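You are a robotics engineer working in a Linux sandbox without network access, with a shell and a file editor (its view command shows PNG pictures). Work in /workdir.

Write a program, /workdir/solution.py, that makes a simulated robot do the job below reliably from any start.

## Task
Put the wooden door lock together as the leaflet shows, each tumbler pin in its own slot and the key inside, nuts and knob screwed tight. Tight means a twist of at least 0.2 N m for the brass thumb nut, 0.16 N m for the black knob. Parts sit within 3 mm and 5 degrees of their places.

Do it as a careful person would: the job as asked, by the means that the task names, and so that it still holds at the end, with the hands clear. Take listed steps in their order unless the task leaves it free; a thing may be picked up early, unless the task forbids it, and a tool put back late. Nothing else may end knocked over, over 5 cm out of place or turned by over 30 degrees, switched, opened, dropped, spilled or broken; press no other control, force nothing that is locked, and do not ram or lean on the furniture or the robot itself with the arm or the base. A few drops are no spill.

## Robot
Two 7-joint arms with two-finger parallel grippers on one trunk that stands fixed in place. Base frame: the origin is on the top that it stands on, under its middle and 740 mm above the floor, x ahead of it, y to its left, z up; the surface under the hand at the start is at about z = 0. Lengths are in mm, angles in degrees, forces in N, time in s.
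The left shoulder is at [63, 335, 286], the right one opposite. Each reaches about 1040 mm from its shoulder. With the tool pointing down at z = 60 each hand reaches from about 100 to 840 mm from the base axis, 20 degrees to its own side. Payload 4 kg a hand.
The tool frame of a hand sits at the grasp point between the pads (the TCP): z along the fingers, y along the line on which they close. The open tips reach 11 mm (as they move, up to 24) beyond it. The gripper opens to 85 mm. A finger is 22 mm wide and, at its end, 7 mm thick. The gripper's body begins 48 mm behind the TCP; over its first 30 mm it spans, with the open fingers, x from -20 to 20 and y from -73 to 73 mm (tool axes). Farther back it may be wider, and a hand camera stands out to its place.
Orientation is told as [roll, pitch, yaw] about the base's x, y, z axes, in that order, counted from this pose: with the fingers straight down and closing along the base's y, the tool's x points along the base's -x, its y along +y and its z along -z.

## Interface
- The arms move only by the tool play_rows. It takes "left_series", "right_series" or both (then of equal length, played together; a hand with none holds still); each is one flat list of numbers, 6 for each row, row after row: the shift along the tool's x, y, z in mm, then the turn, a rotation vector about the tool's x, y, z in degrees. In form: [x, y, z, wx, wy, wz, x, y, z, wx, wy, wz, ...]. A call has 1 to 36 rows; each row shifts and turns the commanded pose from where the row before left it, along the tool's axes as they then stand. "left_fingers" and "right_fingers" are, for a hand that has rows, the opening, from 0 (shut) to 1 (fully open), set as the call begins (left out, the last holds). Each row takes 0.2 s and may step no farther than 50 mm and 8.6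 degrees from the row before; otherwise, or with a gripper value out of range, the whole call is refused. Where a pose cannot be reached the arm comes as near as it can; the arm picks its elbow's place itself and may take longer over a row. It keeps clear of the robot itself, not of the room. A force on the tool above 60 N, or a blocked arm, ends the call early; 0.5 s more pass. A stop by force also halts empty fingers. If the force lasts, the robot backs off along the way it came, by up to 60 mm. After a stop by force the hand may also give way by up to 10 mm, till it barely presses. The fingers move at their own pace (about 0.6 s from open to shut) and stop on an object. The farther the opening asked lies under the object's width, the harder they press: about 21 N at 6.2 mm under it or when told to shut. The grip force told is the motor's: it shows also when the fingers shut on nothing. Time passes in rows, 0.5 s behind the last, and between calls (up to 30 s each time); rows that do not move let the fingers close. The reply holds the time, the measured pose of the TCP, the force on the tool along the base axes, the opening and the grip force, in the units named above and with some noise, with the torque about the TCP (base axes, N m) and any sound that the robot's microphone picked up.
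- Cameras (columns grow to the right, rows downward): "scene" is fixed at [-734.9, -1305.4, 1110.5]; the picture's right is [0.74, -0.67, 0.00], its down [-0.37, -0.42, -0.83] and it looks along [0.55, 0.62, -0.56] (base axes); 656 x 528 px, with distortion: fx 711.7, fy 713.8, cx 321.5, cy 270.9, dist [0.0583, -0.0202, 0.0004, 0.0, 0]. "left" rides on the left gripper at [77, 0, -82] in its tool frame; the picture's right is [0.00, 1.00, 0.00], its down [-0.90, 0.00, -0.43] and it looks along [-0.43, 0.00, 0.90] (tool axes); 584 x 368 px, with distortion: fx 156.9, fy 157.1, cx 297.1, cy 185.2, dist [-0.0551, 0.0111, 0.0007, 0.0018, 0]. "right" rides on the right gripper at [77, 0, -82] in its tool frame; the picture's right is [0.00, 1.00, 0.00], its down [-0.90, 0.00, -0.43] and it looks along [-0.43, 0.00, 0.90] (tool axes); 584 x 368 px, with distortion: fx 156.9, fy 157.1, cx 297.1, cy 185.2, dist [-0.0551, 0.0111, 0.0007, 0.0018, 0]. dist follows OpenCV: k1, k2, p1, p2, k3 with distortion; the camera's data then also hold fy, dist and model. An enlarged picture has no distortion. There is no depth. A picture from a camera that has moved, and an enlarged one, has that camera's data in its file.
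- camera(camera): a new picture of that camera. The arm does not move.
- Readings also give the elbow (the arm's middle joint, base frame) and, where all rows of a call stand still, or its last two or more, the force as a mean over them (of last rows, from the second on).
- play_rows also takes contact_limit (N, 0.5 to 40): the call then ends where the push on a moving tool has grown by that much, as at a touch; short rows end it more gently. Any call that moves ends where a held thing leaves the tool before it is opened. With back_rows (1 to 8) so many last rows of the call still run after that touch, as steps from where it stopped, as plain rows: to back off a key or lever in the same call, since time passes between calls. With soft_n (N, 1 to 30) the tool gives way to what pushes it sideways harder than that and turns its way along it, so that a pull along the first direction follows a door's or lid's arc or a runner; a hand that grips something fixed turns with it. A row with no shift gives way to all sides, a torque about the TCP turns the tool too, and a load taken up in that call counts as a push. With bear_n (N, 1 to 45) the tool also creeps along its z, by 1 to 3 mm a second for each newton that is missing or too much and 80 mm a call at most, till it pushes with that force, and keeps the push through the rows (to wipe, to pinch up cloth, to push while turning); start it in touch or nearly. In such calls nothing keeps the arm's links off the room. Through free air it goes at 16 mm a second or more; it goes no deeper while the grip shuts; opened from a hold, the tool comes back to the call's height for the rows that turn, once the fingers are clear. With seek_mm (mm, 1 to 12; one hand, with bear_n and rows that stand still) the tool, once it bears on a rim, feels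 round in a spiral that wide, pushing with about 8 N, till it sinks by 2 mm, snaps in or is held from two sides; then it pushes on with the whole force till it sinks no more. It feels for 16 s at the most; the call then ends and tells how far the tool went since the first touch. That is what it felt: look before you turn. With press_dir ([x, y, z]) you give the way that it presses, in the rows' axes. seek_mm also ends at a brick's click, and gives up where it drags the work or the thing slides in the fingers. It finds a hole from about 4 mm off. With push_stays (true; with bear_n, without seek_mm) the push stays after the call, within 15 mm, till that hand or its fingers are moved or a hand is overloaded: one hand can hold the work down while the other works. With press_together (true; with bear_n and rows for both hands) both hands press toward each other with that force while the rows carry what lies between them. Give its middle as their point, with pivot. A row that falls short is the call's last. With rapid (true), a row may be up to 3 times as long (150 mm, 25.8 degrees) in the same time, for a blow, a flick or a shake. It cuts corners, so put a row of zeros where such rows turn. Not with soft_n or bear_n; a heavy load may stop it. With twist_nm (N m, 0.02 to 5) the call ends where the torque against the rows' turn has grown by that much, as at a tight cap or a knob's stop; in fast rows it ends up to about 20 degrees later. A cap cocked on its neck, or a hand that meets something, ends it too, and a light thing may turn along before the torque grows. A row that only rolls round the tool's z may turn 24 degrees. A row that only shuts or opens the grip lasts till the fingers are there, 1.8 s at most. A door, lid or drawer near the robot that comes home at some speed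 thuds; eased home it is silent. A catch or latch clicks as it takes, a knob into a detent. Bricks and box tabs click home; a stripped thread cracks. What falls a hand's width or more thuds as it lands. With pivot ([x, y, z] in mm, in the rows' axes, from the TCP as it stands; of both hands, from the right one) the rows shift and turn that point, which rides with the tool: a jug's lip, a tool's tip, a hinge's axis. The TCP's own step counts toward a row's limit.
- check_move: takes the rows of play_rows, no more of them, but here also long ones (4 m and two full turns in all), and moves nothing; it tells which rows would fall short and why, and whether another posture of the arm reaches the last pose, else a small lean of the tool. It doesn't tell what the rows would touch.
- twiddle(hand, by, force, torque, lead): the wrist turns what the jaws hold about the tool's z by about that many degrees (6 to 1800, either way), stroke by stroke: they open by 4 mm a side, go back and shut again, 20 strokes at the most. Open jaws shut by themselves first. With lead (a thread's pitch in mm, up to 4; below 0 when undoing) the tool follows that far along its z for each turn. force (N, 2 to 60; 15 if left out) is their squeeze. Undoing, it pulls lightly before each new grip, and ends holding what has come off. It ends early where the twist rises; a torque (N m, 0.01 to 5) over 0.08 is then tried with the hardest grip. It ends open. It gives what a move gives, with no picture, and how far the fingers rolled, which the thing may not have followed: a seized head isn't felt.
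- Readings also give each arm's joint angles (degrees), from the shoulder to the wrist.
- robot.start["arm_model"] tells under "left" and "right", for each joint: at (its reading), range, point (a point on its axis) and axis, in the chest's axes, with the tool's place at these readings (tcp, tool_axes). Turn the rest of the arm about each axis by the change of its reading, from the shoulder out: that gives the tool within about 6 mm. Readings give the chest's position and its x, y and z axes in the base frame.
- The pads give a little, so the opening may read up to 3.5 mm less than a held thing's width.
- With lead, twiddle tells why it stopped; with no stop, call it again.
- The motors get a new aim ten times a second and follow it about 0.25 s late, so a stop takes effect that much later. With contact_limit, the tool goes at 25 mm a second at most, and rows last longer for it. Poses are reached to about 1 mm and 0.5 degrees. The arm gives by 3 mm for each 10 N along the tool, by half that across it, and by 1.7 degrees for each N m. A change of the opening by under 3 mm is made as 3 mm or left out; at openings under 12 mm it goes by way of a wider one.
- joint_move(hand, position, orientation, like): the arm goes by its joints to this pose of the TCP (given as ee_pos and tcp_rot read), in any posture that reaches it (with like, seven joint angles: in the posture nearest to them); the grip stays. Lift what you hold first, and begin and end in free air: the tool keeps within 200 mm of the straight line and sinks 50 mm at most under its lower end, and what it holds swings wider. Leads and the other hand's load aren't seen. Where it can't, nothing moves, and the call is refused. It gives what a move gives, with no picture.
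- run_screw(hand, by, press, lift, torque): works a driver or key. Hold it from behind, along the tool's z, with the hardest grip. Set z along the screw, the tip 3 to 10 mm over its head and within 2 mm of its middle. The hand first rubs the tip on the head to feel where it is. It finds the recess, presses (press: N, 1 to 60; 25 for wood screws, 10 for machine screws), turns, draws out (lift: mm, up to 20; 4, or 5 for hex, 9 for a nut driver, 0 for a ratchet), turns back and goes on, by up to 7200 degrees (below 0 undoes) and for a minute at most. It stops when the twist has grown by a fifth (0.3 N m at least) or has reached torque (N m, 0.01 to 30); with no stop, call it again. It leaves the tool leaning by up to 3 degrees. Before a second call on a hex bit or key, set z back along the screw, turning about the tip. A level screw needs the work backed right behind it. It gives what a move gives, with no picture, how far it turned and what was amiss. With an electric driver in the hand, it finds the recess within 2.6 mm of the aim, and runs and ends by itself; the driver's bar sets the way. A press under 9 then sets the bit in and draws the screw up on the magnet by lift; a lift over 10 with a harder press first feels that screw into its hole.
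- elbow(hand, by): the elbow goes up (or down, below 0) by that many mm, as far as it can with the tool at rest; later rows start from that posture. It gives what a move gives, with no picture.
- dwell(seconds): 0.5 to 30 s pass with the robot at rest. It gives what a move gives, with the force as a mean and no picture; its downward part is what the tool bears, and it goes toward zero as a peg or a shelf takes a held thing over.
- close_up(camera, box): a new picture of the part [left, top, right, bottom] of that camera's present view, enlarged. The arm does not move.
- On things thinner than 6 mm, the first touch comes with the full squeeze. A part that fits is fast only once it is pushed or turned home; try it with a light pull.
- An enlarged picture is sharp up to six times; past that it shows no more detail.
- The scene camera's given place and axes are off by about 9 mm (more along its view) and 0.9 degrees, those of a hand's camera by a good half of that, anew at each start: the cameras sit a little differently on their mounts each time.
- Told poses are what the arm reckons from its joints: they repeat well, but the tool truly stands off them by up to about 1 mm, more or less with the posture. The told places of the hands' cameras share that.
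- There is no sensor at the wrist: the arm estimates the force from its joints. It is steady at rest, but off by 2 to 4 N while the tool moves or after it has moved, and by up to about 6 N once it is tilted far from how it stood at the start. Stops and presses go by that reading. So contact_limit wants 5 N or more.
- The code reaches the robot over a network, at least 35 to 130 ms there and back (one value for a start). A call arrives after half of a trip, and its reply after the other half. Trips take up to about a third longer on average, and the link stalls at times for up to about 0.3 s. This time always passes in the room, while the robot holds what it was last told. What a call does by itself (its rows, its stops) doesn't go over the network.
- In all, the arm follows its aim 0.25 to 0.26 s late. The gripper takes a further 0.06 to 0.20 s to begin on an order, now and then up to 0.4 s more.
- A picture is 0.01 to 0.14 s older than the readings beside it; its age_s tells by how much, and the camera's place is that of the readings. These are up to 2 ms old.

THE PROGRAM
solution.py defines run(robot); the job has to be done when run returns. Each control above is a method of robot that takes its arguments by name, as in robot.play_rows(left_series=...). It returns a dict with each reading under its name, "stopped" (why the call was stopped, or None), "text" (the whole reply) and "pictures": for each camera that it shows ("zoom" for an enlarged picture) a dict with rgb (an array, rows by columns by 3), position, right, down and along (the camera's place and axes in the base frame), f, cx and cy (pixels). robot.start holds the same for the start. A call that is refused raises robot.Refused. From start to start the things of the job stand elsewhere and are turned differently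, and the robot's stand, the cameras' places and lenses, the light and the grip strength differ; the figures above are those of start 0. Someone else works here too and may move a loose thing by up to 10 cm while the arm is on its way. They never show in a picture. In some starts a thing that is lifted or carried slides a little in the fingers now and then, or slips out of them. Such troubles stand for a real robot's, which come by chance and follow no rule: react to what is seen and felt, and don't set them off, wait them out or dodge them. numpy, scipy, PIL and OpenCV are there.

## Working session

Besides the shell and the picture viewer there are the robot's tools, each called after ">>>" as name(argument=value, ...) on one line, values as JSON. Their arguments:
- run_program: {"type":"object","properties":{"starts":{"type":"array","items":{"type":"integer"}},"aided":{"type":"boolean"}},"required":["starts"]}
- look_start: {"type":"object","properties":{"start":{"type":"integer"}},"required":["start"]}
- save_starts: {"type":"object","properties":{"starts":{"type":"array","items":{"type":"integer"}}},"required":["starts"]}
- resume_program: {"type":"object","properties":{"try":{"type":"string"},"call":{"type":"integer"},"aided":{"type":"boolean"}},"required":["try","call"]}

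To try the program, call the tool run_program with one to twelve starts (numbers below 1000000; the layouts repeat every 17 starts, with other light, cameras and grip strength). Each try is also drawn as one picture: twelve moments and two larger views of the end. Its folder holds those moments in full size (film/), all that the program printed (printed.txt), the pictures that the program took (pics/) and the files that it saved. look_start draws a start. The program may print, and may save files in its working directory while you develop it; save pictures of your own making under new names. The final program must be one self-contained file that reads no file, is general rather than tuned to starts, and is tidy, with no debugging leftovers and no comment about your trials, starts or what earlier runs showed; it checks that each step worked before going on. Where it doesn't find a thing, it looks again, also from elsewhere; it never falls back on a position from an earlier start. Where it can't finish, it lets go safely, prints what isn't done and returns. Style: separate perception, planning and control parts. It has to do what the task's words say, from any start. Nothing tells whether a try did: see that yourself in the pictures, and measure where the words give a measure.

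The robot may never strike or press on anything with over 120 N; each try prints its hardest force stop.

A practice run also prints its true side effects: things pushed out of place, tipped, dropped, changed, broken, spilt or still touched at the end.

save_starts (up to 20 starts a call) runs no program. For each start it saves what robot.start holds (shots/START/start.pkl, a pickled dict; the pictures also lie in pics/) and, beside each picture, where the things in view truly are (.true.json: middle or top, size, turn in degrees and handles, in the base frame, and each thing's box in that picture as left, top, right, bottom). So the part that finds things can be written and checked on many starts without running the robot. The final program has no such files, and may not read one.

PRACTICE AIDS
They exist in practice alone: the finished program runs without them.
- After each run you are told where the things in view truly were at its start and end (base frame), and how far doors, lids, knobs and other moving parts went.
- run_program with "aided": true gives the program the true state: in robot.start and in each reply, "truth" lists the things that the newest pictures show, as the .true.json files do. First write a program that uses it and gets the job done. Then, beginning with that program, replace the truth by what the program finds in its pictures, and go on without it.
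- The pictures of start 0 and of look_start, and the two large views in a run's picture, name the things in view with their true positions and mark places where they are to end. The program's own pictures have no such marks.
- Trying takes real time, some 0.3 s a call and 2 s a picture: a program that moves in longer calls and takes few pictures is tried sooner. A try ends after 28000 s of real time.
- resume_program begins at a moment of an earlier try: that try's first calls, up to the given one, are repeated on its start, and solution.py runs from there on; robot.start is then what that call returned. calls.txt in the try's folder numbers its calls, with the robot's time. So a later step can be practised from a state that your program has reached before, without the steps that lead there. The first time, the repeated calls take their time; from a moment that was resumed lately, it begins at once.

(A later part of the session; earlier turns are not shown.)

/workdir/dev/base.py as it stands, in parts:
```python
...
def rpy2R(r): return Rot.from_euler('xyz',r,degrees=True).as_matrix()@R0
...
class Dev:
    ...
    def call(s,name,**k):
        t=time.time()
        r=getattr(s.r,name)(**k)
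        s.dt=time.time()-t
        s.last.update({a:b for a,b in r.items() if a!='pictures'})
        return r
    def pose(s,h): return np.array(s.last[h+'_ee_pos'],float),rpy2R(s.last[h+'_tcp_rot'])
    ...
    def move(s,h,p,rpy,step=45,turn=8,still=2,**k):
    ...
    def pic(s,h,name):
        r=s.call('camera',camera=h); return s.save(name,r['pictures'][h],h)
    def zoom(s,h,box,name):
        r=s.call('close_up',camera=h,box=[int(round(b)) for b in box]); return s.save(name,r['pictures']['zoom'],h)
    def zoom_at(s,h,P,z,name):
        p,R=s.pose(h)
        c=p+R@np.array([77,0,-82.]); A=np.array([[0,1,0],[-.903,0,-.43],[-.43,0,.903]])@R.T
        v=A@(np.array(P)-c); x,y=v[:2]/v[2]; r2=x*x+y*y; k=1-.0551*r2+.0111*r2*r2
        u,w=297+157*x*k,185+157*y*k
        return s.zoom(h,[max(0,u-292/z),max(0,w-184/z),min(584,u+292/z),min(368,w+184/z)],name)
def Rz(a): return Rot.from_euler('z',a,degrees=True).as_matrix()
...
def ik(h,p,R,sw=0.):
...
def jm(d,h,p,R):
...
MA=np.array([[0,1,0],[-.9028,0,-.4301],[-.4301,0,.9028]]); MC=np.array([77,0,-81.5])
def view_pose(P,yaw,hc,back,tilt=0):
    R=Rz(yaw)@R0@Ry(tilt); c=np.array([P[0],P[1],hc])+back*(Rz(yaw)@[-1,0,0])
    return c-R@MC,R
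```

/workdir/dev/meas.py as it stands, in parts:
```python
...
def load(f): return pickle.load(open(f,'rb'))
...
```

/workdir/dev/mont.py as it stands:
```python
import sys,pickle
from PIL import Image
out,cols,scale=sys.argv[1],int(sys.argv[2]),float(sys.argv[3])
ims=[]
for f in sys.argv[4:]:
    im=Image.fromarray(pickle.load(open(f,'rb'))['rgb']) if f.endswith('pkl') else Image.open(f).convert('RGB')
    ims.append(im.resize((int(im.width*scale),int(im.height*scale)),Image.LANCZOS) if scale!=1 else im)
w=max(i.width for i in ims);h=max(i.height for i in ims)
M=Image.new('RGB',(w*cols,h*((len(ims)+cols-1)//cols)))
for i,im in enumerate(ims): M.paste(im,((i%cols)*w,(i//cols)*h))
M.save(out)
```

View /workdir/pics/m.png

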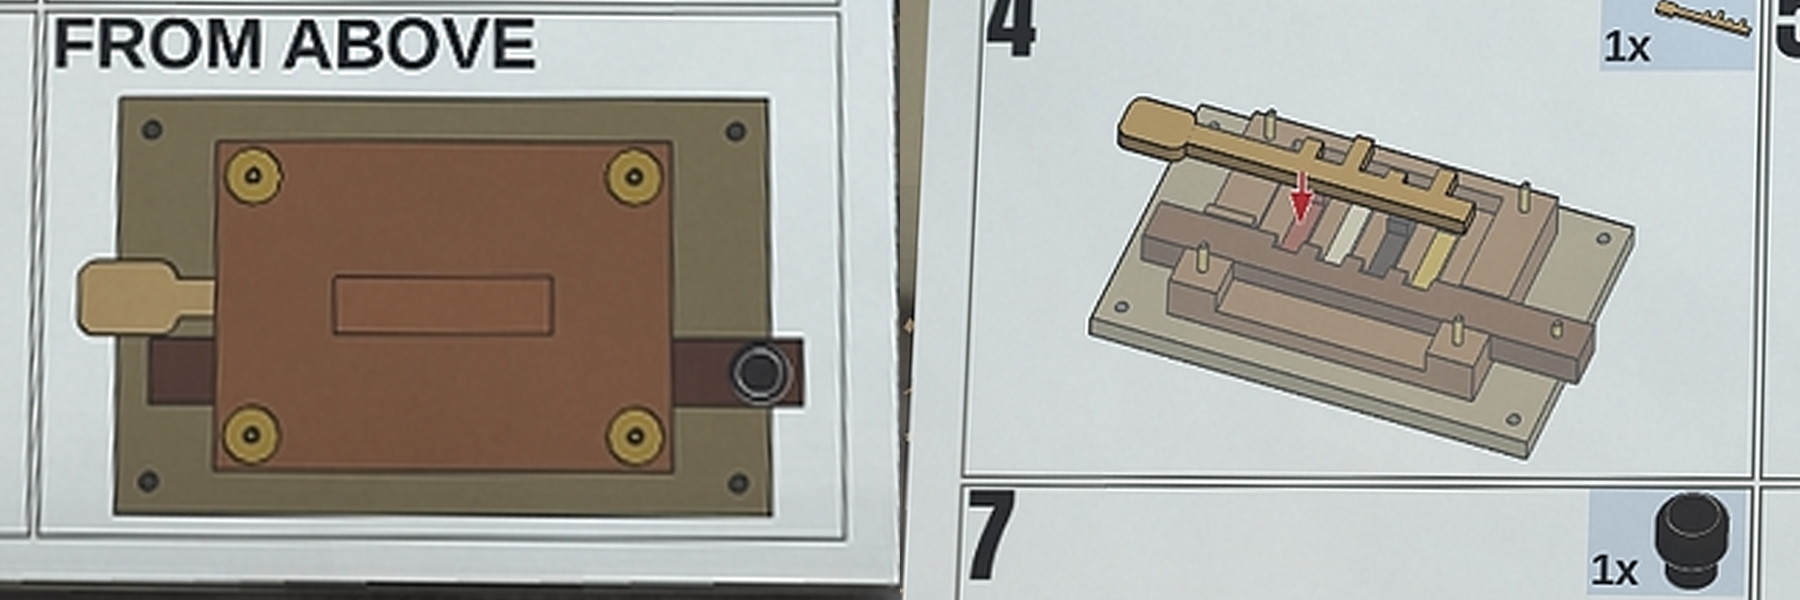

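```bash
cd /workdir/dev; cat > t.py <<'E'
from meas import *
import glob
np.set_printoptions(suppress=True,precision=2,linewidth=150)
for h in ('left','right'):
    X=[];Y=[];Rr=[];Ps=[]
    for f in sorted(glob.glob(f'/workdir/runs/005_start0/*_{h}_?.pkl')):
        if 'body' in f: continue
        d=load(f); p,R=d['tcp']; A=np.array([d['right'],d['down'],d['along']]); Rc=A.T@MA
        X.append(np.c_[Rc,np.eye(3)]); Y.append(d['position']-p); Rr.append(Rot.from_matrix(Rc.T@R).as_rotvec(degrees=True)); Ps.append(p)
    X=np.concatenate(X);Y=np.concatenate(Y); s=np.linalg.lstsq(X,Y,rcond=None)[0]; r=(Y-X@s).reshape(-1,3)
    print(h,s,'res sd',r.std(0),'rot',np.mean(Rr,0),np.std(Rr,0))
    print(np.linalg.lstsq(np.c_[(np.array(Ps)-np.mean(Ps,0))/1000],r,rcond=None)[0])
E
python3 t.py; cd ..; cat > solution.py <<'E'
import sys,os; sys.path.insert(0,'/workdir/dev')
from base import *
def swivel(d,h):
    sg=1 if h=='left' else -1
    p,R=d.pose(h); S=np.array([60,330.*sg,285.7]); e=p-309.5*R[:,2]-S; e/=np.linalg.norm(e); up=np.array([0,0,1.])-e*e[2]; up/=np.linalg.norm(up)
    E=np.array(d.last[h+'_elbow'])-S; return np.degrees(np.arctan2(E@np.cross(e,up),E@up)).round(1)
def run(robot):
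    d=Dev(robot); h='right'
    def mv(p,y):
        t=d.last['time_s']; R=rpy2R([0,0,y]) if np.isscalar(y) else y
        r=d.move(h,p,R); print(p,'err',np.round(r[h+'_ee_pos']-np.array(p),1),np.round(Rot.from_matrix(d.pose(h)[1]@R.T).as_rotvec(degrees=True),1),'sw',swivel(d,h),r[h+'_joint angles'],round(r['time_s']-t,1),r[h+'_mean force'])
    d.move('left',[300,340,450],[0,0,-60])
    print(swivel(d,h))
    mv([430,-170,350],-90)
    r=d.call('elbow',hand=h,by=200); print(swivel(d,h),r[h+'_joint angles'],r['time_s'],d.dt)
    mv([430,-170,350],-90)
    mv([600,0,200],-90); mv([600,0,200],-170); mv([600,0,200],120);mv([250,100,200],120); mv([250,100,150],170); mv([250,100,150],-90);mv([350,-335,150],-90)
    mv([700,-200,150],-90); mv([700,-200,150],-30); mv([700,-200,150],-5); mv([700,-200,150],20); mv([700,-200,150],-90); mv([600,-150,150],-60)
    sc=robot.start['pictures']['scene']
    def shot(n):
        p,R=d.pose(h); v=np.array([sc['right'],sc['down'],sc['along']])@(p-R[:,2]*90-sc['position']); u,w=sc['cx']+sc['f']*v[0]/v[2],sc['cy']+sc['f']*v[1]/v[2]
        r=d.call('close_up',camera='scene',box=[int(u-110),int(w-90),int(u+110),int(w+90)]); q=dict(r['pictures']['zoom']); q['tcp']=d.pose(h); q['width']=d.last[h+'_grip_width']; pickle.dump(q,open(n+'.pkl','wb'))
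    mv([700,-200,130],-47); shot('h0'); mv([700,-200,130],-137); shot('h1')
    for k,w in enumerate((.45,.22,0)):
        r=d.call('play_rows',right_series=[0]*18,right_fingers=w); print(r['right_grip_width'],r['right_gripper_force'],r['time_s']); shot(f'h{k+2}'); d.zoom(h,[197,170,397,296],f'f{k}')
    r=d.call('check_move',right_series=[0,0,0,0,0,200,-300,0,0,0,0,0]); print(r)
E
```

```text
left [ 76.9    0.   -81.61   0.33   0.9    0.3 ] res sd [0.17 0.12 0.18] rot [ 0.01  0.01 -0.  ] [0.07 0.06 0.03]
[[-0.16 -0.1  -0.11]
 [-0.16  0.08  0.01]
 [ 1.48 -4.24 -1.61]]
right [ 76.84   0.01 -81.16   0.22   0.5    0.31] res sd [0.16 0.07 0.16] rot [ 0.03 -0.    0.  ] [0.05 0.07 0.03]
[[ 0.2   0.3  -0.33]
 [-0.1   0.03  0.25]
 [-1.76  0.94  0.99]]
```

>>> run_program(starts=[1])

```text
start 1: the program ran to its end; ended at 53 s after 31 calls; force stops 0; side effects: none; picture: runs/007_start1/film.png
truly, at the start (base frame, mm): notched sliding bar middle [162.0, 78.0, 18.0], turned 94.0 degrees; red tumbler pin middle [263.0, 105.0, 12.0], turned -95.0 degrees; cream tumbler pin middle [80.0, -24.0, 12.0], turned -169.0 degrees; black tumbler pin middle [444.0, 145.0, 12.0], turned 14.0 degrees; yellow tumbler pin middle [249.0, 154.0, 12.0], turned -114.0 degrees; toothed wooden key middle [359.0, 53.0, 6.0], turned -90.0 degrees; lock front board middle [933.0, -72.0, 15.0], turned 115.0 degrees; brass thumb nut middle [676.0, 152.0, 7.0], turned -80.0 degrees; brass thumb nut middle [527.0, 135.0, 7.0], turned -27.0 degrees; brass thumb nut middle [729.0, -200.0, 7.0], turned -138.0 degrees; brass thumb nut middle [782.0, -106.0, 7.0], turned 98.0 degrees; black knob middle [72.0, 122.0, 16.0], turned -59.0 degrees; lock leaflet middle [481.0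, 313.0, 133.0], turned 1.0 degrees
truly, at the end (base frame, mm): notched sliding bar middle [162.0, 78.0, 18.0], turned 94.0 degrees; red tumbler pin middle [263.0, 105.0, 12.0], turned -95.0 degrees; cream tumbler pin middle [80.0, -24.0, 12.0], turned -169.0 degrees; black tumbler pin middle [444.0, 145.0, 12.0], turned 14.0 degrees; yellow tumbler pin middle [249.0, 154.0, 12.0], turned -114.0 degrees; toothed wooden key middle [359.0, 53.0, 6.0], turned -90.0 degrees; lock front board middle [933.0, -72.0, 15.0], turned 115.0 degrees; brass thumb nut middle [676.0, 152.0, 7.0], turned -80.0 degrees; brass thumb nut middle [527.0, 135.0, 7.0], turned -27.0 degrees; brass thumb nut middle [729.0, -200.0, 7.0], turned -138.0 degrees; brass thumb nut middle [782.0, -106.0, 7.0], turned 98.0 degrees; black knob middle [72.0, 122.0, 16.0], turned -59.0 degrees; lock leaflet middle [481.0, 313.0, 133.0], turned 1.0 degrees; cover bead middle [1081.0, -5.0, 6.0], turned 90.0 degrees
0, 350] err [-0.1  0.  -0.5] [ 0.1  0.2 -0.1] sw 12.4 [-1.6, 15.4, -33.2, 83.3, 8.3, 83.9, 58.4] 1.2 [-0.71, -1.4, 2.94]
[600, 0, 200] err [0.6 0.4 0.8] [-0.2 -0.3 -0.1] sw 24.4 [22.1, 52.4, -26.6, 48.0, 21.3, 83.1, 48.2] 2.4 [-0.99, -0.51, 1.9]
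[600, 0, 200] err [-0.3  0.2  0.1] [0.2 0.  0.4] sw 10.8 [27.4, 50.4, -10.3, 48.6, 7.8, 81.4, -24.8] 3.0 [-1.36, -1.76, 2.27]
[600, 0, 200] err [-0.4 -0.  -0.2] [ 0.   0.  -0.2] sw -0.2 [32.4, 49.8, 2.8, 49.0, -2.2, 81.3, -90.4] 2.8 [-0.36, -0.69, 2.52]
[250, 100, 200] err [-0.4 -0.8 -0.4] [ 0.   0.  -0.2] sw 0.8 [66.8, 27.3, 1.2, 91.3, -0.6, 61.4, -125.6] 2.8 [-0.22, -1.63, 0.89]
[250, 100, 150] err [ 0.3  0.1 -0.7] [-0.2  0.   0.2] sw 8.2 [58.0, 32.1, -12.3, 94.8, 8.1, 54.2, -82.9] 2.4 [0.08, -0.94, 2.18]
[250, 100, 150] err [-0.3 -0.3  0.9] [ 0.  -0.2 -0. ] sw 23.7 [42.6, 36.6, -37.4, 94.4, 25.6, 57.7, 1.5] 3.5 [0.26, -1.29, 3.02]
[350, -335, 150] err [ 0.4 -0.4 -0.5] [-0.   0.1 -0. ] sw 14.5 [-37.8, 17.1, -44.3, 126.5, 17.7, 42.6, 71.6] 3.0 [-1.08, -2.35, 0.68]
[700, -200, 150] err [-0.1  0.5 -0.1] [-0.1  0.1  0.1] sw 29.7 [1.1, 58.7, -31.9, 45.9, 27.2, 80.9, 66.4] 2.8 [-1.39, -0.95, 2.97]
[700, -200, 150] err [ 0.3  0.1 -0.6] [ 0.1 -0.2  0. ] sw 40.1 [-2.2, 60.9, -43.3, 46.2, 37.2, 82.7, 122.2] 2.8 [-0.74, -0.76, 2.3]
[700, -200, 150] err [ 0.3 -0.5  1. ] [ 0.3 -0.  -0.1] sw 43.4 [-3.0, 61.8, -47.0, 45.8, 40.2, 84.0, 146.2] 1.8 [-0.43, -1.22, 2.33]
[700, -200, 150] err [-0.8  0.4 -0.4] [-0.2  0.2  0.1] sw 46.4 [-3.4, 62.8, -50.1, 45.7, 43.3, 85.1, 170.1] 1.7 [-0.67, -0.37, 1.03]
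[700, -200, 150] err [0.6 0.5 0.3] [0.1 0.1 0.1] sw 29.9 [1.1, 58.8, -31.8, 45.6, 27.0, 81.0, 66.7] 3.8 [0.05, -1.18, 0.92]
[600, -150, 150] err [-0.3 -0.1 -0.3] [-0.1 -0.3  0.1] sw 32.2 [-1.4, 49.1, -40.7, 72.2, 31.9, 69.6, 80.0] 1.8 [0.2, -1.14, 2.86]
[700, -200, 130] err [ 0.1 -0.8 -0.9] [-0.3  0.3 -0.4] sw 37.6 [-1.6, 61.8, -40.6, 47.3, 35.7, 80.5, 105.2] 1.6 [0.35, -0.15, 2.05]
[700, -200, 130] err [-0.4  0.2  0.3] [ 0.3 -0.2  0.3] sw 23.4 [2.7, 58.1, -24.6, 48.8, 21.1, 76.3, 21.9] 3.5 [1.1, -1.56, 0.95]
38.8 0.0 49.1
18.9 0.0 50.7
0.0 21.1 52.5
{'stopped': None, 'text': 'right hand would fall short: row 2 (row 2: joint 4 at its end (1 is at the shoulder); short by 230.0 mm and 0.0 degrees; no clear posture reaches the last pose from here)', 'right hand would fall short': 'row 2 (row 2: joint 4 at its end (1 is at the shoulder); short by 230.0 mm and 0.0 degrees; no clear posture reaches the last pose from here)', 'pictures': {}}
```

```bash
cd /workdir/runs/007_start1; head -4 printed.txt; python3 - <<'E'
import pickle,numpy as np,cv2
ims=[]
for n in ('h0','h1','h2','h3'):
    d=pickle.load(open(n+'.pkl','rb')); im=d['rgb'].copy(); p,R=d['tcp']; A=np.array([d['right'],d['down'],d['along']])
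    def pr(P): v=A@(p+R@np.array(P,float)-d['position']); return (int(d['cx']+d['f']*v[0]/v[2]),int(d['cy']+d['f']*v[1]/v[2]))
    for a in range(-100,151,25):
        for z in range(0,-226,-25):
            cv2.circle(im,pr([a,0,z] if n=='h0' else [0,a,z]),2,(255,0,0) if a==0 or z==0 else (0,255,255),-1)
    ims.append(im)
cv2.imwrite('/workdir/pics/m.png',np.vstack([np.hstack(ims[:2]),np.hstack(ims[2:])])[...,::-1])
E
```

```text
STOP stopped in row 7 (left hand): the arm was blocked (upper arm on something outside); the commanded pose is now the measured one
20.6
[430, -170, 350] err [-0.2  0.3  0.9] [ 0.1  0.2 -0.1] sw 12.4 [-1.6, 15.4, -33.2, 83.2, 8.3, 84.1, 58.3] 3.3 [-0.87, -0.75, 2.1]
12.4 [-1.6, 15.4, -33.2, 83.2, 8.3, 84.1, 58.4] 6.3 0.8162274360656738
```

View /workdir/pics/m.png

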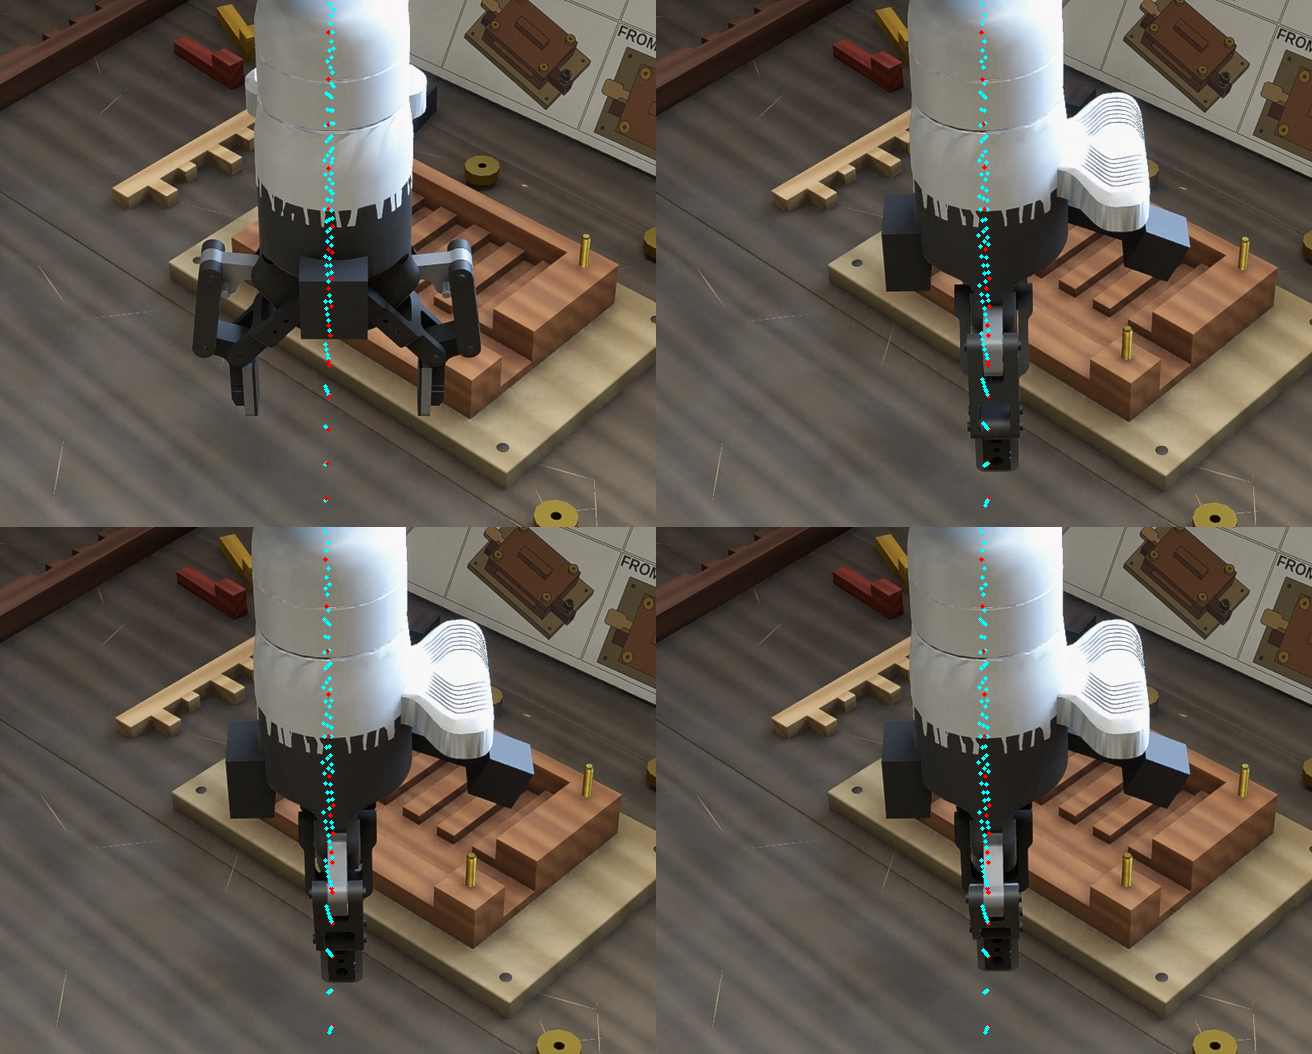

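```bash
cd /workdir; grep -c . runs/005_start0/printed.txt; tail -7 runs/005_start0/printed.txt | cut -c1-150; cd dev; cat > t.py <<'E'
from meas import *
from kin import Arm
np.set_printoptions(suppress=True,precision=1,linewidth=150)
for f in ('brass_nut_right_3','lock_body_right_0','lock_body_right_1','lock_body_right_2','lock_body_right_3'): print(f,load(f'/workdir/runs/005_start0/{f}.pkl')['joints'])
for y,t,b in [(0,25,150),(60,25,170),(-60,25,170),(180,25,150)]:
    p,R=view_pose([345,-239,25],y,170,b,t); print([ik('right',p,R,sw) for sw in (0,15)])
for s in (1,4,5,6,8):
    d=load(f'/workdir/shots/{s}/start.pkl'); print(s,d['left_joint angles'],d['left_elbow'],d['right_elbow'])
E
python3 t.py; cd ..; ls runs/007_start1/film; python3 dev/mont.py pics/m.png 3 1 shots/1/pics/000_left.png shots/4/pics/000_left.png runs/007_start1/film/01*
```

```text
56
jm [ 489. -400.   78.] sw 0 dq [-1.5  0.  -2.1  0.1  2.  -0.3 -1.7] dp [ 0.   0.1 -0.4] t 10.0 4.8 None
jm [ 413. -383.   57.] sw -15 dq [ 0.8 -0.7  2.2  0.7 -1.6  0.9  2.8] dp [-1.4  0.3  3.2] t 13.7 7.0 None
jm [ 230. -239.   64.] sw 15 dq [   4.9    5.2   34.8  -18.8   -6.6    2.4 -198.4] dp [ 163.3 -141.8  -25.3] t 7.2 4.3 stopped (right hand): the arm w
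jm [ 278. -356.   64.] sw 0 dq [ 0.8 -0.1  1.4  0.  -0.8 -0.4  1.1] dp [-0.1 -0.3 -0.1] t 6.5 3.8 None
jm [ 278. -122.   64.] sw 0 dq [  0.2  -1.    2.5   2.2  14.3  -0.7 -52.7] dp [-24.4 -52.3  -7.9] t 12.7 7.2 stopped (right hand): the force on the to
jm [ 460. -239.   64.] sw 0 dq [-3.2 -1.2 -1.8  3.5 -0.4 28.7 39.8] dp [-170.7   37.9  -21.8] t 3.1 1.7 stopped (right hand): the arm was blocked (han
taken
brass_nut_right_3 [8.6, 42.4, 24.2, 103.4, -14.8, 58.1, -156.8]
lock_body_right_0 [1.6, 39.4, 7.6, 112.1, 1.9, 44.1, -47.5]
lock_body_right_1 [18.0, 30.7, 1.4, 134.3, 27.4, 37.0, -161.9]
lock_body_right_2 [17.7, 29.9, 1.9, 136.2, -38.0, 31.0, 98.9]
lock_body_right_3 [16.1, 28.9, -1.1, 139.8, -37.4, 16.2, 58.2]
[None, array([ -3.1,  34.2, -26.9, 131. ,   8.1,  41.6, 150.1])]
[array([  17.2,   30.7,    0. ,  134.3,   28.2,   37.4, -163.1]), None]
[array([ 18.4,  30.8,   0. , 133.9, -52.2,  31.6, 150.4]), array([ -2. ,  33.5, -27.4, 133.9, -28. ,  21.7, 124.8])]
[array([ 18.7,  30.1,  -0. , 136.5, -37.1, -13. ,  19.3]), array([  -2.2,   32.8,  -27.9,  136.5,  115.4,   25. , -131.3])]
1 [-25.7, 24.8, -56.3, 79.8, 20.5, 86.1, 150.5] [210.9, 411.9, 670.0] [182.0, -369.0, 687.0]
4 [-38.2, 31.8, -59.1, 80.5, 27.1, 82.8, 159.6] [225.1, 471.2, 646.0] [228.9, -305.9, 671.0]
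5 [1.3, 13.8, -27.2, 89.3, 6.4, 78.5, 150.9] [158.1, 334.1, 695.0] [197.1, -338.0, 683.9]
6 [-5.0, 12.3, -33.1, 84.8, 6.7, 84.9, 151.9] [145.0, 344.1, 698.1] [129.0, -315.1, 701.2]
8 [-30.6, 24.8, -76.0, 87.8, 24.0, 86.2, 134.0] [201.8, 426.0, 670.1] [216.9, -335.1, 675.9]
00_0s.png
01_5s.png
02_13s.png
03_18s.png
04_24s.png
05_30s.png
06_30s.png
07_37s.png
08_42s.png
09_47s.png
10_53s.png
11_53s.png
```

View /workdir/pics/m.png

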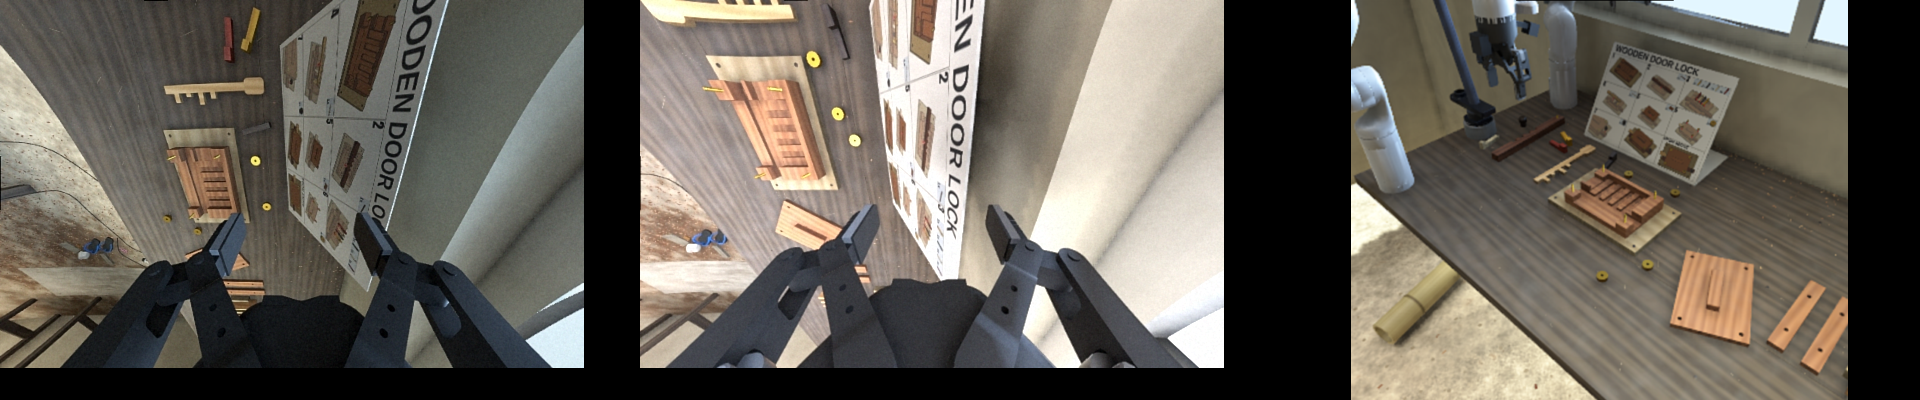

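```bash
cd /workdir; cat > solution.py <<'E'
import sys,os; sys.path.insert(0,'/workdir/dev')
from base import *
np.set_printoptions(suppress=True,precision=2,linewidth=170)
def run(robot):
    d=Dev(robot); h='right'
    def err(p,R):
        a,B=d.pose(h); return np.r_[a-p,Rot.from_matrix(B@R.T).as_rotvec(degrees=True)]
    p=np.array([300,-400,200.]);R=rpy2R([0,0,-90]); jm(d,h,p,R)
    p=np.array([330,-380,120.]); d.move(h,p,R); print('move',err(p,R))
    for i in range(3): d.call('play_rows',right_series=[0]*6); print('zero',err(p,R),d.last['time_s'])
    for i in range(4): d.move(h,p,R,still=0); print('corr',err(p,R),d.last['time_s'])
    for s in (.2,.2,.2,-.2,-.2,-.2,1,-1):
        d.call('play_rows',right_series=[s,0,0,0,0,0]); print('step',s,err(p,R))
    for i in range(4):
        d.call('play_rows',right_series=[0,0,10*(-1)**i,0,0,0]*3); print('z',err(p,R))
    # touch the bench with several openings
    p=np.array([150,-100,120.]); jm(d,h,p+[100,0,60],R); d.move(h,p,R)
    for w in (0,14,30,60,85):
        d.call('play_rows',right_series=[0]*12,right_fingers=w/85); p[2]=36; d.move(h,p,R)
        r=d.call('play_rows',right_series=[0,0,1,0,0,0]*30,contact_limit=5); print(w,r['right_grip_width'],r['right_ee_pos'],r['right_wrist_force'],r['stopped'])
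        r=d.call('dwell',seconds=.5); print('   ',r['right_ee_pos'],r['right_wrist_force'],r['time_s']); d.move(h,p,R)
    d.move(h,[150,-100,200],R); 
    d.call('play_rows',right_series=[0]*12,right_fingers=14/85)
    jm(d,h,np.array([350,-150,300.]),rpy2R([0,0,90]))
    Rl=rpy2R([-45,0,0])@Rz(90); 
    p=np.array([350,60,330.]); print(Rl); h='left'; jm(d,h,p,Rl); d.zoom_at(h,[350,-150,310],6,'fing');d.pic(h,'fing_full')
    d.zoom('right',[237,200,357,276],'own')
E
```

```text
(no output)
```

>>> run_program(starts=[0])

```text
start 0: the program ran to its end; ended at 97 s after 55 calls; force stops 0; side effects: none; picture: runs/008_start0/film.png
truly, at the start (base frame, mm): notched sliding bar middle [447.0, 275.0, 18.0], turned 3.0 degrees; red tumbler pin middle [469.0, 53.0, 12.0], turned -162.0 degrees; cream tumbler pin middle [180.0, 76.0, 12.0], turned 168.0 degrees; black tumbler pin middle [366.0, 193.0, 12.0], turned 105.0 degrees; yellow tumbler pin middle [500.0, -41.0, 12.0], turned -51.0 degrees; toothed wooden key middle [295.0, -24.0, 6.0], turned 4.0 degrees; lock front board middle [216.0, -513.0, 15.0], turned -59.0 degrees; brass thumb nut middle [489.0, -383.0, 7.0], turned -28.0 degrees; brass thumb nut middle [498.0, -466.0, 7.0], turned -67.0 degrees; brass thumb nut middle [498.0, -239.0, 7.0], turned -20.0 degrees; brass thumb nut middle [185.0, -256.0, 7.0], turned 135.0 degrees; black knob middle [207.0, 239.0, 16.0], turned 56.0 degrees; lock leaflet middle [678.0, -223.0, 133.0], turned -89.0 degrees
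truly, at the end (base frame, mm): notched sliding bar middle [447.0, 275.0, 18.0], turned 3.0 degrees; red tumbler pin middle [469.0, 53.0, 12.0], turned -162.0 degrees; cream tumbler pin middle [180.0, 76.0, 12.0], turned 168.0 degrees; black tumbler pin middle [366.0, 193.0, 12.0], turned 105.0 degrees; yellow tumbler pin middle [500.0, -41.0, 12.0], turned -51.0 degrees; toothed wooden key middle [295.0, -24.0, 6.0], turned 4.0 degrees; lock front board middle [216.0, -513.0, 15.0], turned -59.0 degrees; brass thumb nut middle [489.0, -383.0, 7.0], turned -28.0 degrees; brass thumb nut middle [498.0, -466.0, 7.0], turned -67.0 degrees; brass thumb nut middle [498.0, -239.0, 7.0], turned -20.0 degrees; brass thumb nut middle [185.0, -256.0, 7.0], turned 135.0 degrees; black knob middle [207.0, 239.0, 16.0], turned 56.0 degrees; lock leaflet middle [678.0, -223.0, 133.0], turned -89.0 degrees
.3  0.1  0.7] dp [ 0.1 -0.3 -0.1] t 6.5 3.5 None
move [-0.4  0.4 -0.3 -0.2 -0.1  0.1]
zero [-0.4  0.3 -0.2 -0.2 -0.1  0. ] 8.6
zero [-0.4  0.3 -0.2 -0.2 -0.1  0. ] 9.4
zero [-0.4  0.3 -0.2 -0.2 -0.1  0. ] 10.1
corr [ 0.4 -0.3 -0.1 -0.2 -0.1  0. ] 10.9
corr [ 0.6 -0.3  0.6  0.1  0.3  0. ] 11.7
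corr [-0.5  0.5 -0.6  0.2 -0.4 -0. ] 12.4
corr [ 0.3 -0.1  0.7  0.1  0.3  0. ] 13.2
step 0.2 [ 0.3 -0.2  0.6  0.1  0.3  0. ]
step 0.2 [ 0.3 -0.2  0.7  0.1  0.3  0. ]
step 0.2 [-0.5  0.6  0.5  0.1  0.3  0. ]
step -0.2 [-0.5  0.5  0.5  0.1  0.3  0. ]
step -0.2 [-0.5  0.5  0.4  0.1  0.3  0. ]
step -0.2 [ 0.2 -0.3  0.5  0.2  0.3  0. ]
step 1 [0.3 1.2 0.4 0.1 0.3 0.1]
step -1 [ 0.4 -0.4  0.4  0.2  0.3  0. ]
z [ -0.3   0.3 -29.4   0.1   0.3   0. ]
z [-0.7 -0.3  0.7  0.1  0.2  0. ]
z [  0.1  -0.4 -29.4   0.1   0.3   0. ]
z [-0.8 -0.1  1.   0.1  0.2  0. ]
jm [ 250. -100.  180.] sw 0 dq [-2.3  0.1 -2.1 -0.1  0.2  0.2  0. ] dp [0.3 0.1 0.4] t 4.0 1.8 None
0 0.0 [150.2, -99.4, 23.9] [-0.1, -0.4, 1.0] stopped in row 15 (right hand): the force on the tool changed by as much as was asked; the commanded pose now lies on the row's line, as far along as the tool got
    [150.2, -99.5, 23.9] [0.0, -0.6, 0.6] 37.2
14 14.0 [149.3, -99.9, 24.0] [-0.3, 0.5, 0.9] stopped in row 14 (right hand): the force on the tool changed by as much as was asked; the commanded pose now lies on the row's line, as far along as the tool got
    [149.4, -99.9, 24.0] [-0.2, 0.3, 0.5] 45.0
30 30.0 [150.1, -100.1, 23.6] [-1.0, 0.3, 0.7] stopped in row 15 (right hand): the force on the tool changed by as much as was asked; the commanded pose now lies on the row's line, as far along as the tool got
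    [150.1, -100.1, 23.6] [-0.8, 0.4, 0.2] 53.3
60 60.0 [150.2, -100.1, 18.9] [0.2, 0.2, 1.6] stopped in row 19 (right hand): the force on the tool changed by as much as was asked; the commanded pose now lies on the row's line, as far along as the tool got
    [150.3, -99.9, 18.9] [0.4, 0.3, 1.3] 62.4
85 85.2 [149.7, -100.1, 11.1] [-1.7, -0.2, 1.2] stopped in row 28 (right hand): the force on the tool changed by as much as was asked; the commanded pose now lies on the row's line, as far along as the tool got
    [149.7, -100.1, 11.1] [-1.7, -0.5, 1.0] 73.3
jm [ 350. -150.  300.] sw 0 dq [ 1.8 -0.1  2.3  0.2 -0.3 -0.2  0.6] dp [ 0.1 -0.2 -0.4] t 7.9 4.1 None
[[-0.    1.    0.  ]
 [ 0.71  0.   -0.71]
 [-0.71 -0.   -0.71]]
jm [350.  60. 330.] sw 0 dq [ 1.4 -0.   1.7  0.1 -0.2  0.2  0.7] dp [ 0.3 -0.6 -0.1] t 11.5 5.4 None
```

```bash
cd /workdir/runs/008_start0; python3 - <<'E'
import pickle,numpy as np,cv2
d=pickle.load(open('fing.pkl','rb')); e=pickle.load(open('own.pkl','rb')); f=pickle.load(open('../007_start1/f0.pkl','rb'))
g=lambda im:(255*(im/255.)**.5).astype(np.uint8)
print(d['f'],d['position'])
cv2.imwrite('/workdir/pics/m.png',np.hstack([g(d['rgb']),g(e['rgb']),g(f['rgb'])])[...,::-1])
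E
```

```text
920.1 [351.1 172.5 333.3]
```

View /workdir/pics/m.png

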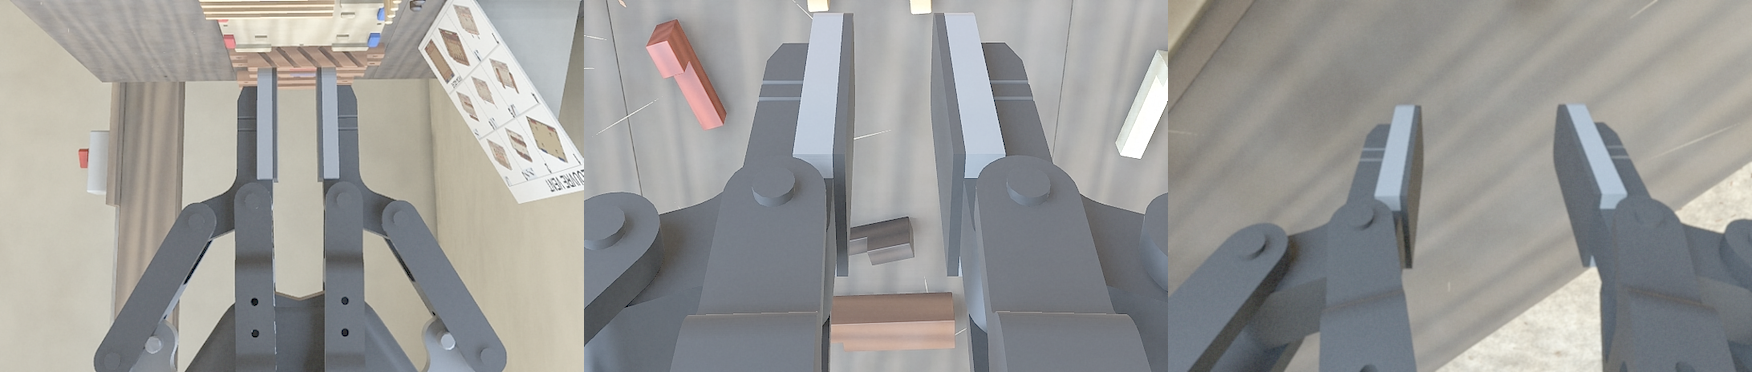

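```bash
cd /workdir; cat > solution.py <<'E'
import sys,os; sys.path.insert(0,'/workdir/dev')
from base import *
np.set_printoptions(suppress=True,precision=1,linewidth=170,floatmode='fixed',sign=' ')
def run(robot):
    d=Dev(robot); h='right'
    p=np.array([340,-240,200.]);R=rpy2R([0,0,-90]); jm(d,h,p,R)
    def go(rows,tag,**k):
        nonlocal p
        r=d.call('play_rows',right_series=[float(v) for row in rows for v in row],**k)
        for row in rows: p=p+R@np.array(row[:3])
        a,B=d.pose(h); print(tag.ljust(8),np.r_[R.T@(a-p),Rot.from_matrix(R.T@B).as_rotvec(degrees=True)],np.array(r['right_wrist_force']),r['time_s'])
    Z=[0]*6
    go([Z],'zero')
    for s in (.3,.3,.3,.3,.6,.6,.6,1,1,1,2,2,2,5,5,5): go([[0,0,s,0,0,0]],f'z{s}')
    for i in range(3): go([[0,0,1,0,0,0]]*6,'z6x1')
    for i in range(3): go([[0,0,1,0,0,0]]*6,'z6x1cl',contact_limit=6)
    for i in range(3): go([[0,0,-10,0,0,0]]*2+[Z]*3,'up'); go([[0,0,10,0,0,0]]*2+[Z]*3,'down')
    for s in (.1,.1,.1,.1,.1,.1,.1,.1,-.3,-.3,-.3,.5,.5,-.5,-.5): go([[0,s,0,0,0,0]],f'y{s}')
    for s in (.1,.1,-.2): go([[0,s+2,0,0,0,0],[0,-2,0,0,0,0]],f'yb{s}')
    d.call('dwell',seconds=5); go([Z],'dwell')
    for i in range(3): go([Z],'grip',right_fingers=.3+.1*i)
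E
```

```text
(no output)
```

>>> run_program(starts=[0])

```text
start 0: the program ran to its end; ended at 62 s after 53 calls; force stops 0; side effects: none; picture: runs/009_start0/film.png
truly, at the start (base frame, mm): notched sliding bar middle [447.0, 275.0, 18.0], turned 3.0 degrees; red tumbler pin middle [469.0, 53.0, 12.0], turned -162.0 degrees; cream tumbler pin middle [180.0, 76.0, 12.0], turned 168.0 degrees; black tumbler pin middle [366.0, 193.0, 12.0], turned 105.0 degrees; yellow tumbler pin middle [500.0, -41.0, 12.0], turned -51.0 degrees; toothed wooden key middle [295.0, -24.0, 6.0], turned 4.0 degrees; lock front board middle [216.0, -513.0, 15.0], turned -59.0 degrees; brass thumb nut middle [489.0, -383.0, 7.0], turned -28.0 degrees; brass thumb nut middle [498.0, -466.0, 7.0], turned -67.0 degrees; brass thumb nut middle [498.0, -239.0, 7.0], turned -20.0 degrees; brass thumb nut middle [185.0, -256.0, 7.0], turned 135.0 degrees; black knob middle [207.0, 239.0, 16.0], turned 56.0 degrees; lock leaflet middle [678.0, -223.0, 133.0], turned -89.0 degrees
truly, at the end (base frame, mm): notched sliding bar middle [447.0, 275.0, 18.0], turned 3.0 degrees; red tumbler pin middle [469.0, 53.0, 12.0], turned -162.0 degrees; cream tumbler pin middle [180.0, 76.0, 12.0], turned 168.0 degrees; black tumbler pin middle [366.0, 193.0, 12.0], turned 105.0 degrees; yellow tumbler pin middle [500.0, -41.0, 12.0], turned -51.0 degrees; toothed wooden key middle [295.0, -24.0, 6.0], turned 4.0 degrees; lock front board middle [216.0, -513.0, 15.0], turned -59.0 degrees; brass thumb nut middle [489.0, -383.0, 7.0], turned -28.0 degrees; brass thumb nut middle [498.0, -466.0, 7.0], turned -67.0 degrees; brass thumb nut middle [498.0, -239.0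, 7.0], turned -20.0 degrees; brass thumb nut middle [185.0, -256.0, 7.0], turned 135.0 degrees; black knob middle [207.0, 239.0, 16.0], turned 56.0 degrees; lock leaflet middle [678.0, -223.0, 133.0], turned -89.0 degrees
-0.1  0.0  0.1 -0.1] [ 1.0 -0.2  0.1] 14.1
z2       [ 0.2 -0.1  0.1  0.0  0.1 -0.1] [ 0.3  0.5  0.1] 14.9
z2       [ 0.0 -0.3  0.2  0.0  0.1 -0.1] [-0.7  0.0 -0.2] 15.6
z5       [ 0.2  0.0  0.3  0.0  0.1 -0.1] [-0.1  0.2 -0.5] 16.4
z5       [ 0.1 -0.3  0.1  0.0  0.1 -0.1] [-0.6 -0.3  0.1] 17.1
z5       [ 0.3  0.0 -0.3  0.0  0.1 -0.1] [-0.5  0.2 -0.7] 17.9
z6x1     [ 0.2 -0.3  0.3  0.0  0.1 -0.1] [-0.9  0.7 -0.4] 19.7
z6x1     [ 0.2 -0.2 -0.2  0.0  0.1 -0.1] [-0.5 -0.3 -0.8] 21.4
z6x1     [ 0.0 -0.3  0.2  0.0  0.1 -0.1] [ 0.9 -0.2  0.0] 23.2
z6x1cl   [-0.1 -0.1  0.4  0.1  0.1 -0.1] [ 0.2 -0.1  0.5] 24.9
z6x1cl   [ 0.1  0.4  0.1  0.0  0.1 -0.1] [-0.4  0.0 -0.3] 26.7
z6x1cl   [-0.2  0.2 -0.0  0.0  0.1 -0.1] [ 0.3 -0.1 -0.6] 28.4
up       [ 0.0 -0.2 -0.2  0.0  0.1 -0.1] [-0.4 -0.9 -0.2] 30.0
down     [ 0.0 -0.1 -0.0  0.0  0.1 -0.1] [-0.9 -0.4  0.0] 31.6
up       [ 0.0 -0.3 -0.2  0.0  0.1 -0.1] [ 0.4 -0.8  0.1] 33.1
down     [-0.1 -0.5 -0.1  0.0  0.1 -0.1] [ 0.1 -0.5  0.1] 34.7
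up       [-0.1  0.1 -0.1  0.0  0.1 -0.1] [-0.4  0.4 -0.2] 36.2
down     [-0.3 -0.2 -0.2  0.0  0.1 -0.1] [ 0.1 -0.6 -0.4] 37.8
y0.1     [-0.3 -0.3 -0.3  0.0  0.1 -0.1] [ 0.0 -0.5 -0.3] 38.5
y0.1     [-0.4 -0.4 -0.2  0.0  0.1 -0.1] [ 0.1 -0.7 -0.3] 39.3
y0.1     [-0.3 -0.5 -0.3  0.0  0.1 -0.1] [ 0.1 -0.5 -0.2] 40.0
y0.1     [-0.3 -0.6 -0.3  0.0  0.1 -0.1] [ 0.2 -0.5 -0.3] 40.8
y0.1     [-0.3 -0.7 -0.3  0.0  0.1 -0.1] [ 0.0 -0.7 -0.4] 41.5
y0.1     [-0.4 -0.8 -0.3  0.0  0.1 -0.1] [-0.1 -0.6 -0.4] 42.3
y0.1     [-0.3 -0.9 -0.3  0.0  0.1 -0.1] [-0.2 -0.5 -0.1] 43.0
y0.1     [-0.0  0.4 -0.3  0.0  0.1 -0.1] [ 0.0  0.1  0.4] 43.8
y-0.3    [-0.1 -0.4 -0.2  0.0  0.1 -0.1] [-0.2  0.1  0.2] 44.6
y-0.3    [-0.2  0.4 -0.2  0.0  0.1 -0.1] [ 0.1  0.2  0.1] 45.3
y-0.3    [-0.2  0.7 -0.2  0.0  0.1 -0.1] [ 0.1  0.1  0.0] 46.1
y0.5     [-0.2  0.2 -0.2  0.0  0.1 -0.1] [ 0.1  0.3  0.0] 46.8
y0.5     [-0.2 -0.3 -0.2  0.0  0.1 -0.1] [ 0.2  0.1  0.1] 47.6
y-0.5    [-0.2  0.2 -0.2  0.0  0.1 -0.1] [ 0.1  0.2  0.0] 48.4
y-0.5    [-0.2  0.7 -0.2  0.0  0.1 -0.1] [ 0.1  0.2  0.1] 49.1
yb0.1    [-0.2  0.6 -0.1  0.0  0.1 -0.1] [ 0.5 -0.4 -0.1] 50.0
yb0.1    [-0.2  0.5 -0.2  0.0  0.1 -0.1] [-1.0 -0.2 -0.3] 51.0
yb-0.2   [-0.3 -0.0 -0.1  0.0  0.1 -0.1] [-0.2 -0.4  0.3] 52.0
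dwell    [-0.3  0.1 -0.2  0.0  0.1 -0.1] [-0.3 -0.2  0.4] 58.3
grip     [-0.3  0.1 -0.2  0.0  0.1 -0.1] [-0.3 -0.4  0.3] 59.6
grip     [-0.3  0.1 -0.2  0.0  0.1 -0.1] [-0.3 -0.3  0.2] 60.6
grip     [-0.3  0.1 -0.2  0.0  0.1 -0.1] [-0.4 -0.3  0.4] 61.5
```

```bash
cd /workdir; head -42 $(ls -d runs/* | tail -1)/printed.txt
```

```text
jm [ 340.0 -240.0  200.0] sw 0 dq [ 3.4 -0.1  4.0  0.1 -0.6 -0.0  1.1] dp [-0.2  0.0  0.1] t 5.1 2.8 None
zero     [-0.1 -0.1 -0.1  0.0  0.1 -0.1] [-0.6 -0.2 -0.4] 5.8
z0.3     [-0.1 -0.1 -0.5  0.0  0.1 -0.1] [-0.4 -0.1 -0.6] 6.6
z0.3     [-0.2 -0.3  0.6  0.0  0.1 -0.1] [-1.0  0.4  0.1] 7.3
z0.3     [-0.2 -0.3  0.2  0.0  0.1 -0.1] [-1.0  0.4  0.2] 8.1
z0.3     [-0.1 -0.3 -0.1  0.0  0.1 -0.1] [-1.0  0.4  0.1] 8.9
z0.6     [ 0.1 -0.5  0.4  0.0  0.1 -0.1] [-0.2  0.4  0.8] 9.6
z0.6     [ 0.1 -0.4 -0.3  0.0  0.1 -0.1] [-0.2  0.5  0.8] 10.4
z0.6     [ 0.0 -0.3  0.2  0.0  0.1 -0.1] [ 0.2  0.8  0.5] 11.1
z1       [ 0.2 -0.5  0.1  0.0  0.1 -0.1] [-0.2  0.5  0.2] 11.9
z1       [-0.2 -0.3  0.2  0.0  0.1 -0.1] [ 0.1  0.4  0.0] 12.6
z1       [-0.1 -0.3  0.4  0.0  0.1 -0.1] [ 1.2 -0.4  0.5] 13.4
z2       [ 0.1  0.0 -0.1  0.0  0.1 -0.1] [ 1.0 -0.2  0.1] 14.1
z2       [ 0.2 -0.1  0.1  0.0  0.1 -0.1] [ 0.3  0.5  0.1] 14.9
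z2       [ 0.0 -0.3  0.2  0.0  0.1 -0.1] [-0.7  0.0 -0.2] 15.6
z5       [ 0.2  0.0  0.3  0.0  0.1 -0.1] [-0.1  0.2 -0.5] 16.4
z5       [ 0.1 -0.3  0.1  0.0  0.1 -0.1] [-0.6 -0.3  0.1] 17.1
z5       [ 0.3  0.0 -0.3  0.0  0.1 -0.1] [-0.5  0.2 -0.7] 17.9
z6x1     [ 0.2 -0.3  0.3  0.0  0.1 -0.1] [-0.9  0.7 -0.4] 19.7
z6x1     [ 0.2 -0.2 -0.2  0.0  0.1 -0.1] [-0.5 -0.3 -0.8] 21.4
z6x1     [ 0.0 -0.3  0.2  0.0  0.1 -0.1] [ 0.9 -0.2  0.0] 23.2
z6x1cl   [-0.1 -0.1  0.4  0.1  0.1 -0.1] [ 0.2 -0.1  0.5] 24.9
z6x1cl   [ 0.1  0.4  0.1  0.0  0.1 -0.1] [-0.4  0.0 -0.3] 26.7
z6x1cl   [-0.2  0.2 -0.0  0.0  0.1 -0.1] [ 0.3 -0.1 -0.6] 28.4
up       [ 0.0 -0.2 -0.2  0.0  0.1 -0.1] [-0.4 -0.9 -0.2] 30.0
down     [ 0.0 -0.1 -0.0  0.0  0.1 -0.1] [-0.9 -0.4  0.0] 31.6
up       [ 0.0 -0.3 -0.2  0.0  0.1 -0.1] [ 0.4 -0.8  0.1] 33.1
down     [-0.1 -0.5 -0.1  0.0  0.1 -0.1] [ 0.1 -0.5  0.1] 34.7
up       [-0.1  0.1 -0.1  0.0  0.1 -0.1] [-0.4  0.4 -0.2] 36.2
down     [-0.3 -0.2 -0.2  0.0  0.1 -0.1] [ 0.1 -0.6 -0.4] 37.8
y0.1     [-0.3 -0.3 -0.3  0.0  0.1 -0.1] [ 0.0 -0.5 -0.3] 38.5
y0.1     [-0.4 -0.4 -0.2  0.0  0.1 -0.1] [ 0.1 -0.7 -0.3] 39.3
y0.1     [-0.3 -0.5 -0.3  0.0  0.1 -0.1] [ 0.1 -0.5 -0.2] 40.0
y0.1     [-0.3 -0.6 -0.3  0.0  0.1 -0.1] [ 0.2 -0.5 -0.3] 40.8
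y0.1     [-0.3 -0.7 -0.3  0.0  0.1 -0.1] [ 0.0 -0.7 -0.4] 41.5
y0.1     [-0.4 -0.8 -0.3  0.0  0.1 -0.1] [-0.1 -0.6 -0.4] 42.3
y0.1     [-0.3 -0.9 -0.3  0.0  0.1 -0.1] [-0.2 -0.5 -0.1] 43.0
y0.1     [-0.0  0.4 -0.3  0.0  0.1 -0.1] [ 0.0  0.1  0.4] 43.8
y-0.3    [-0.1 -0.4 -0.2  0.0  0.1 -0.1] [-0.2  0.1  0.2] 44.6
y-0.3    [-0.2  0.4 -0.2  0.0  0.1 -0.1] [ 0.1  0.2  0.1] 45.3
y-0.3    [-0.2  0.7 -0.2  0.0  0.1 -0.1] [ 0.1  0.1  0.0] 46.1
y0.5     [-0.2  0.2 -0.2  0.0  0.1 -0.1] [ 0.1  0.3  0.0] 46.8
```

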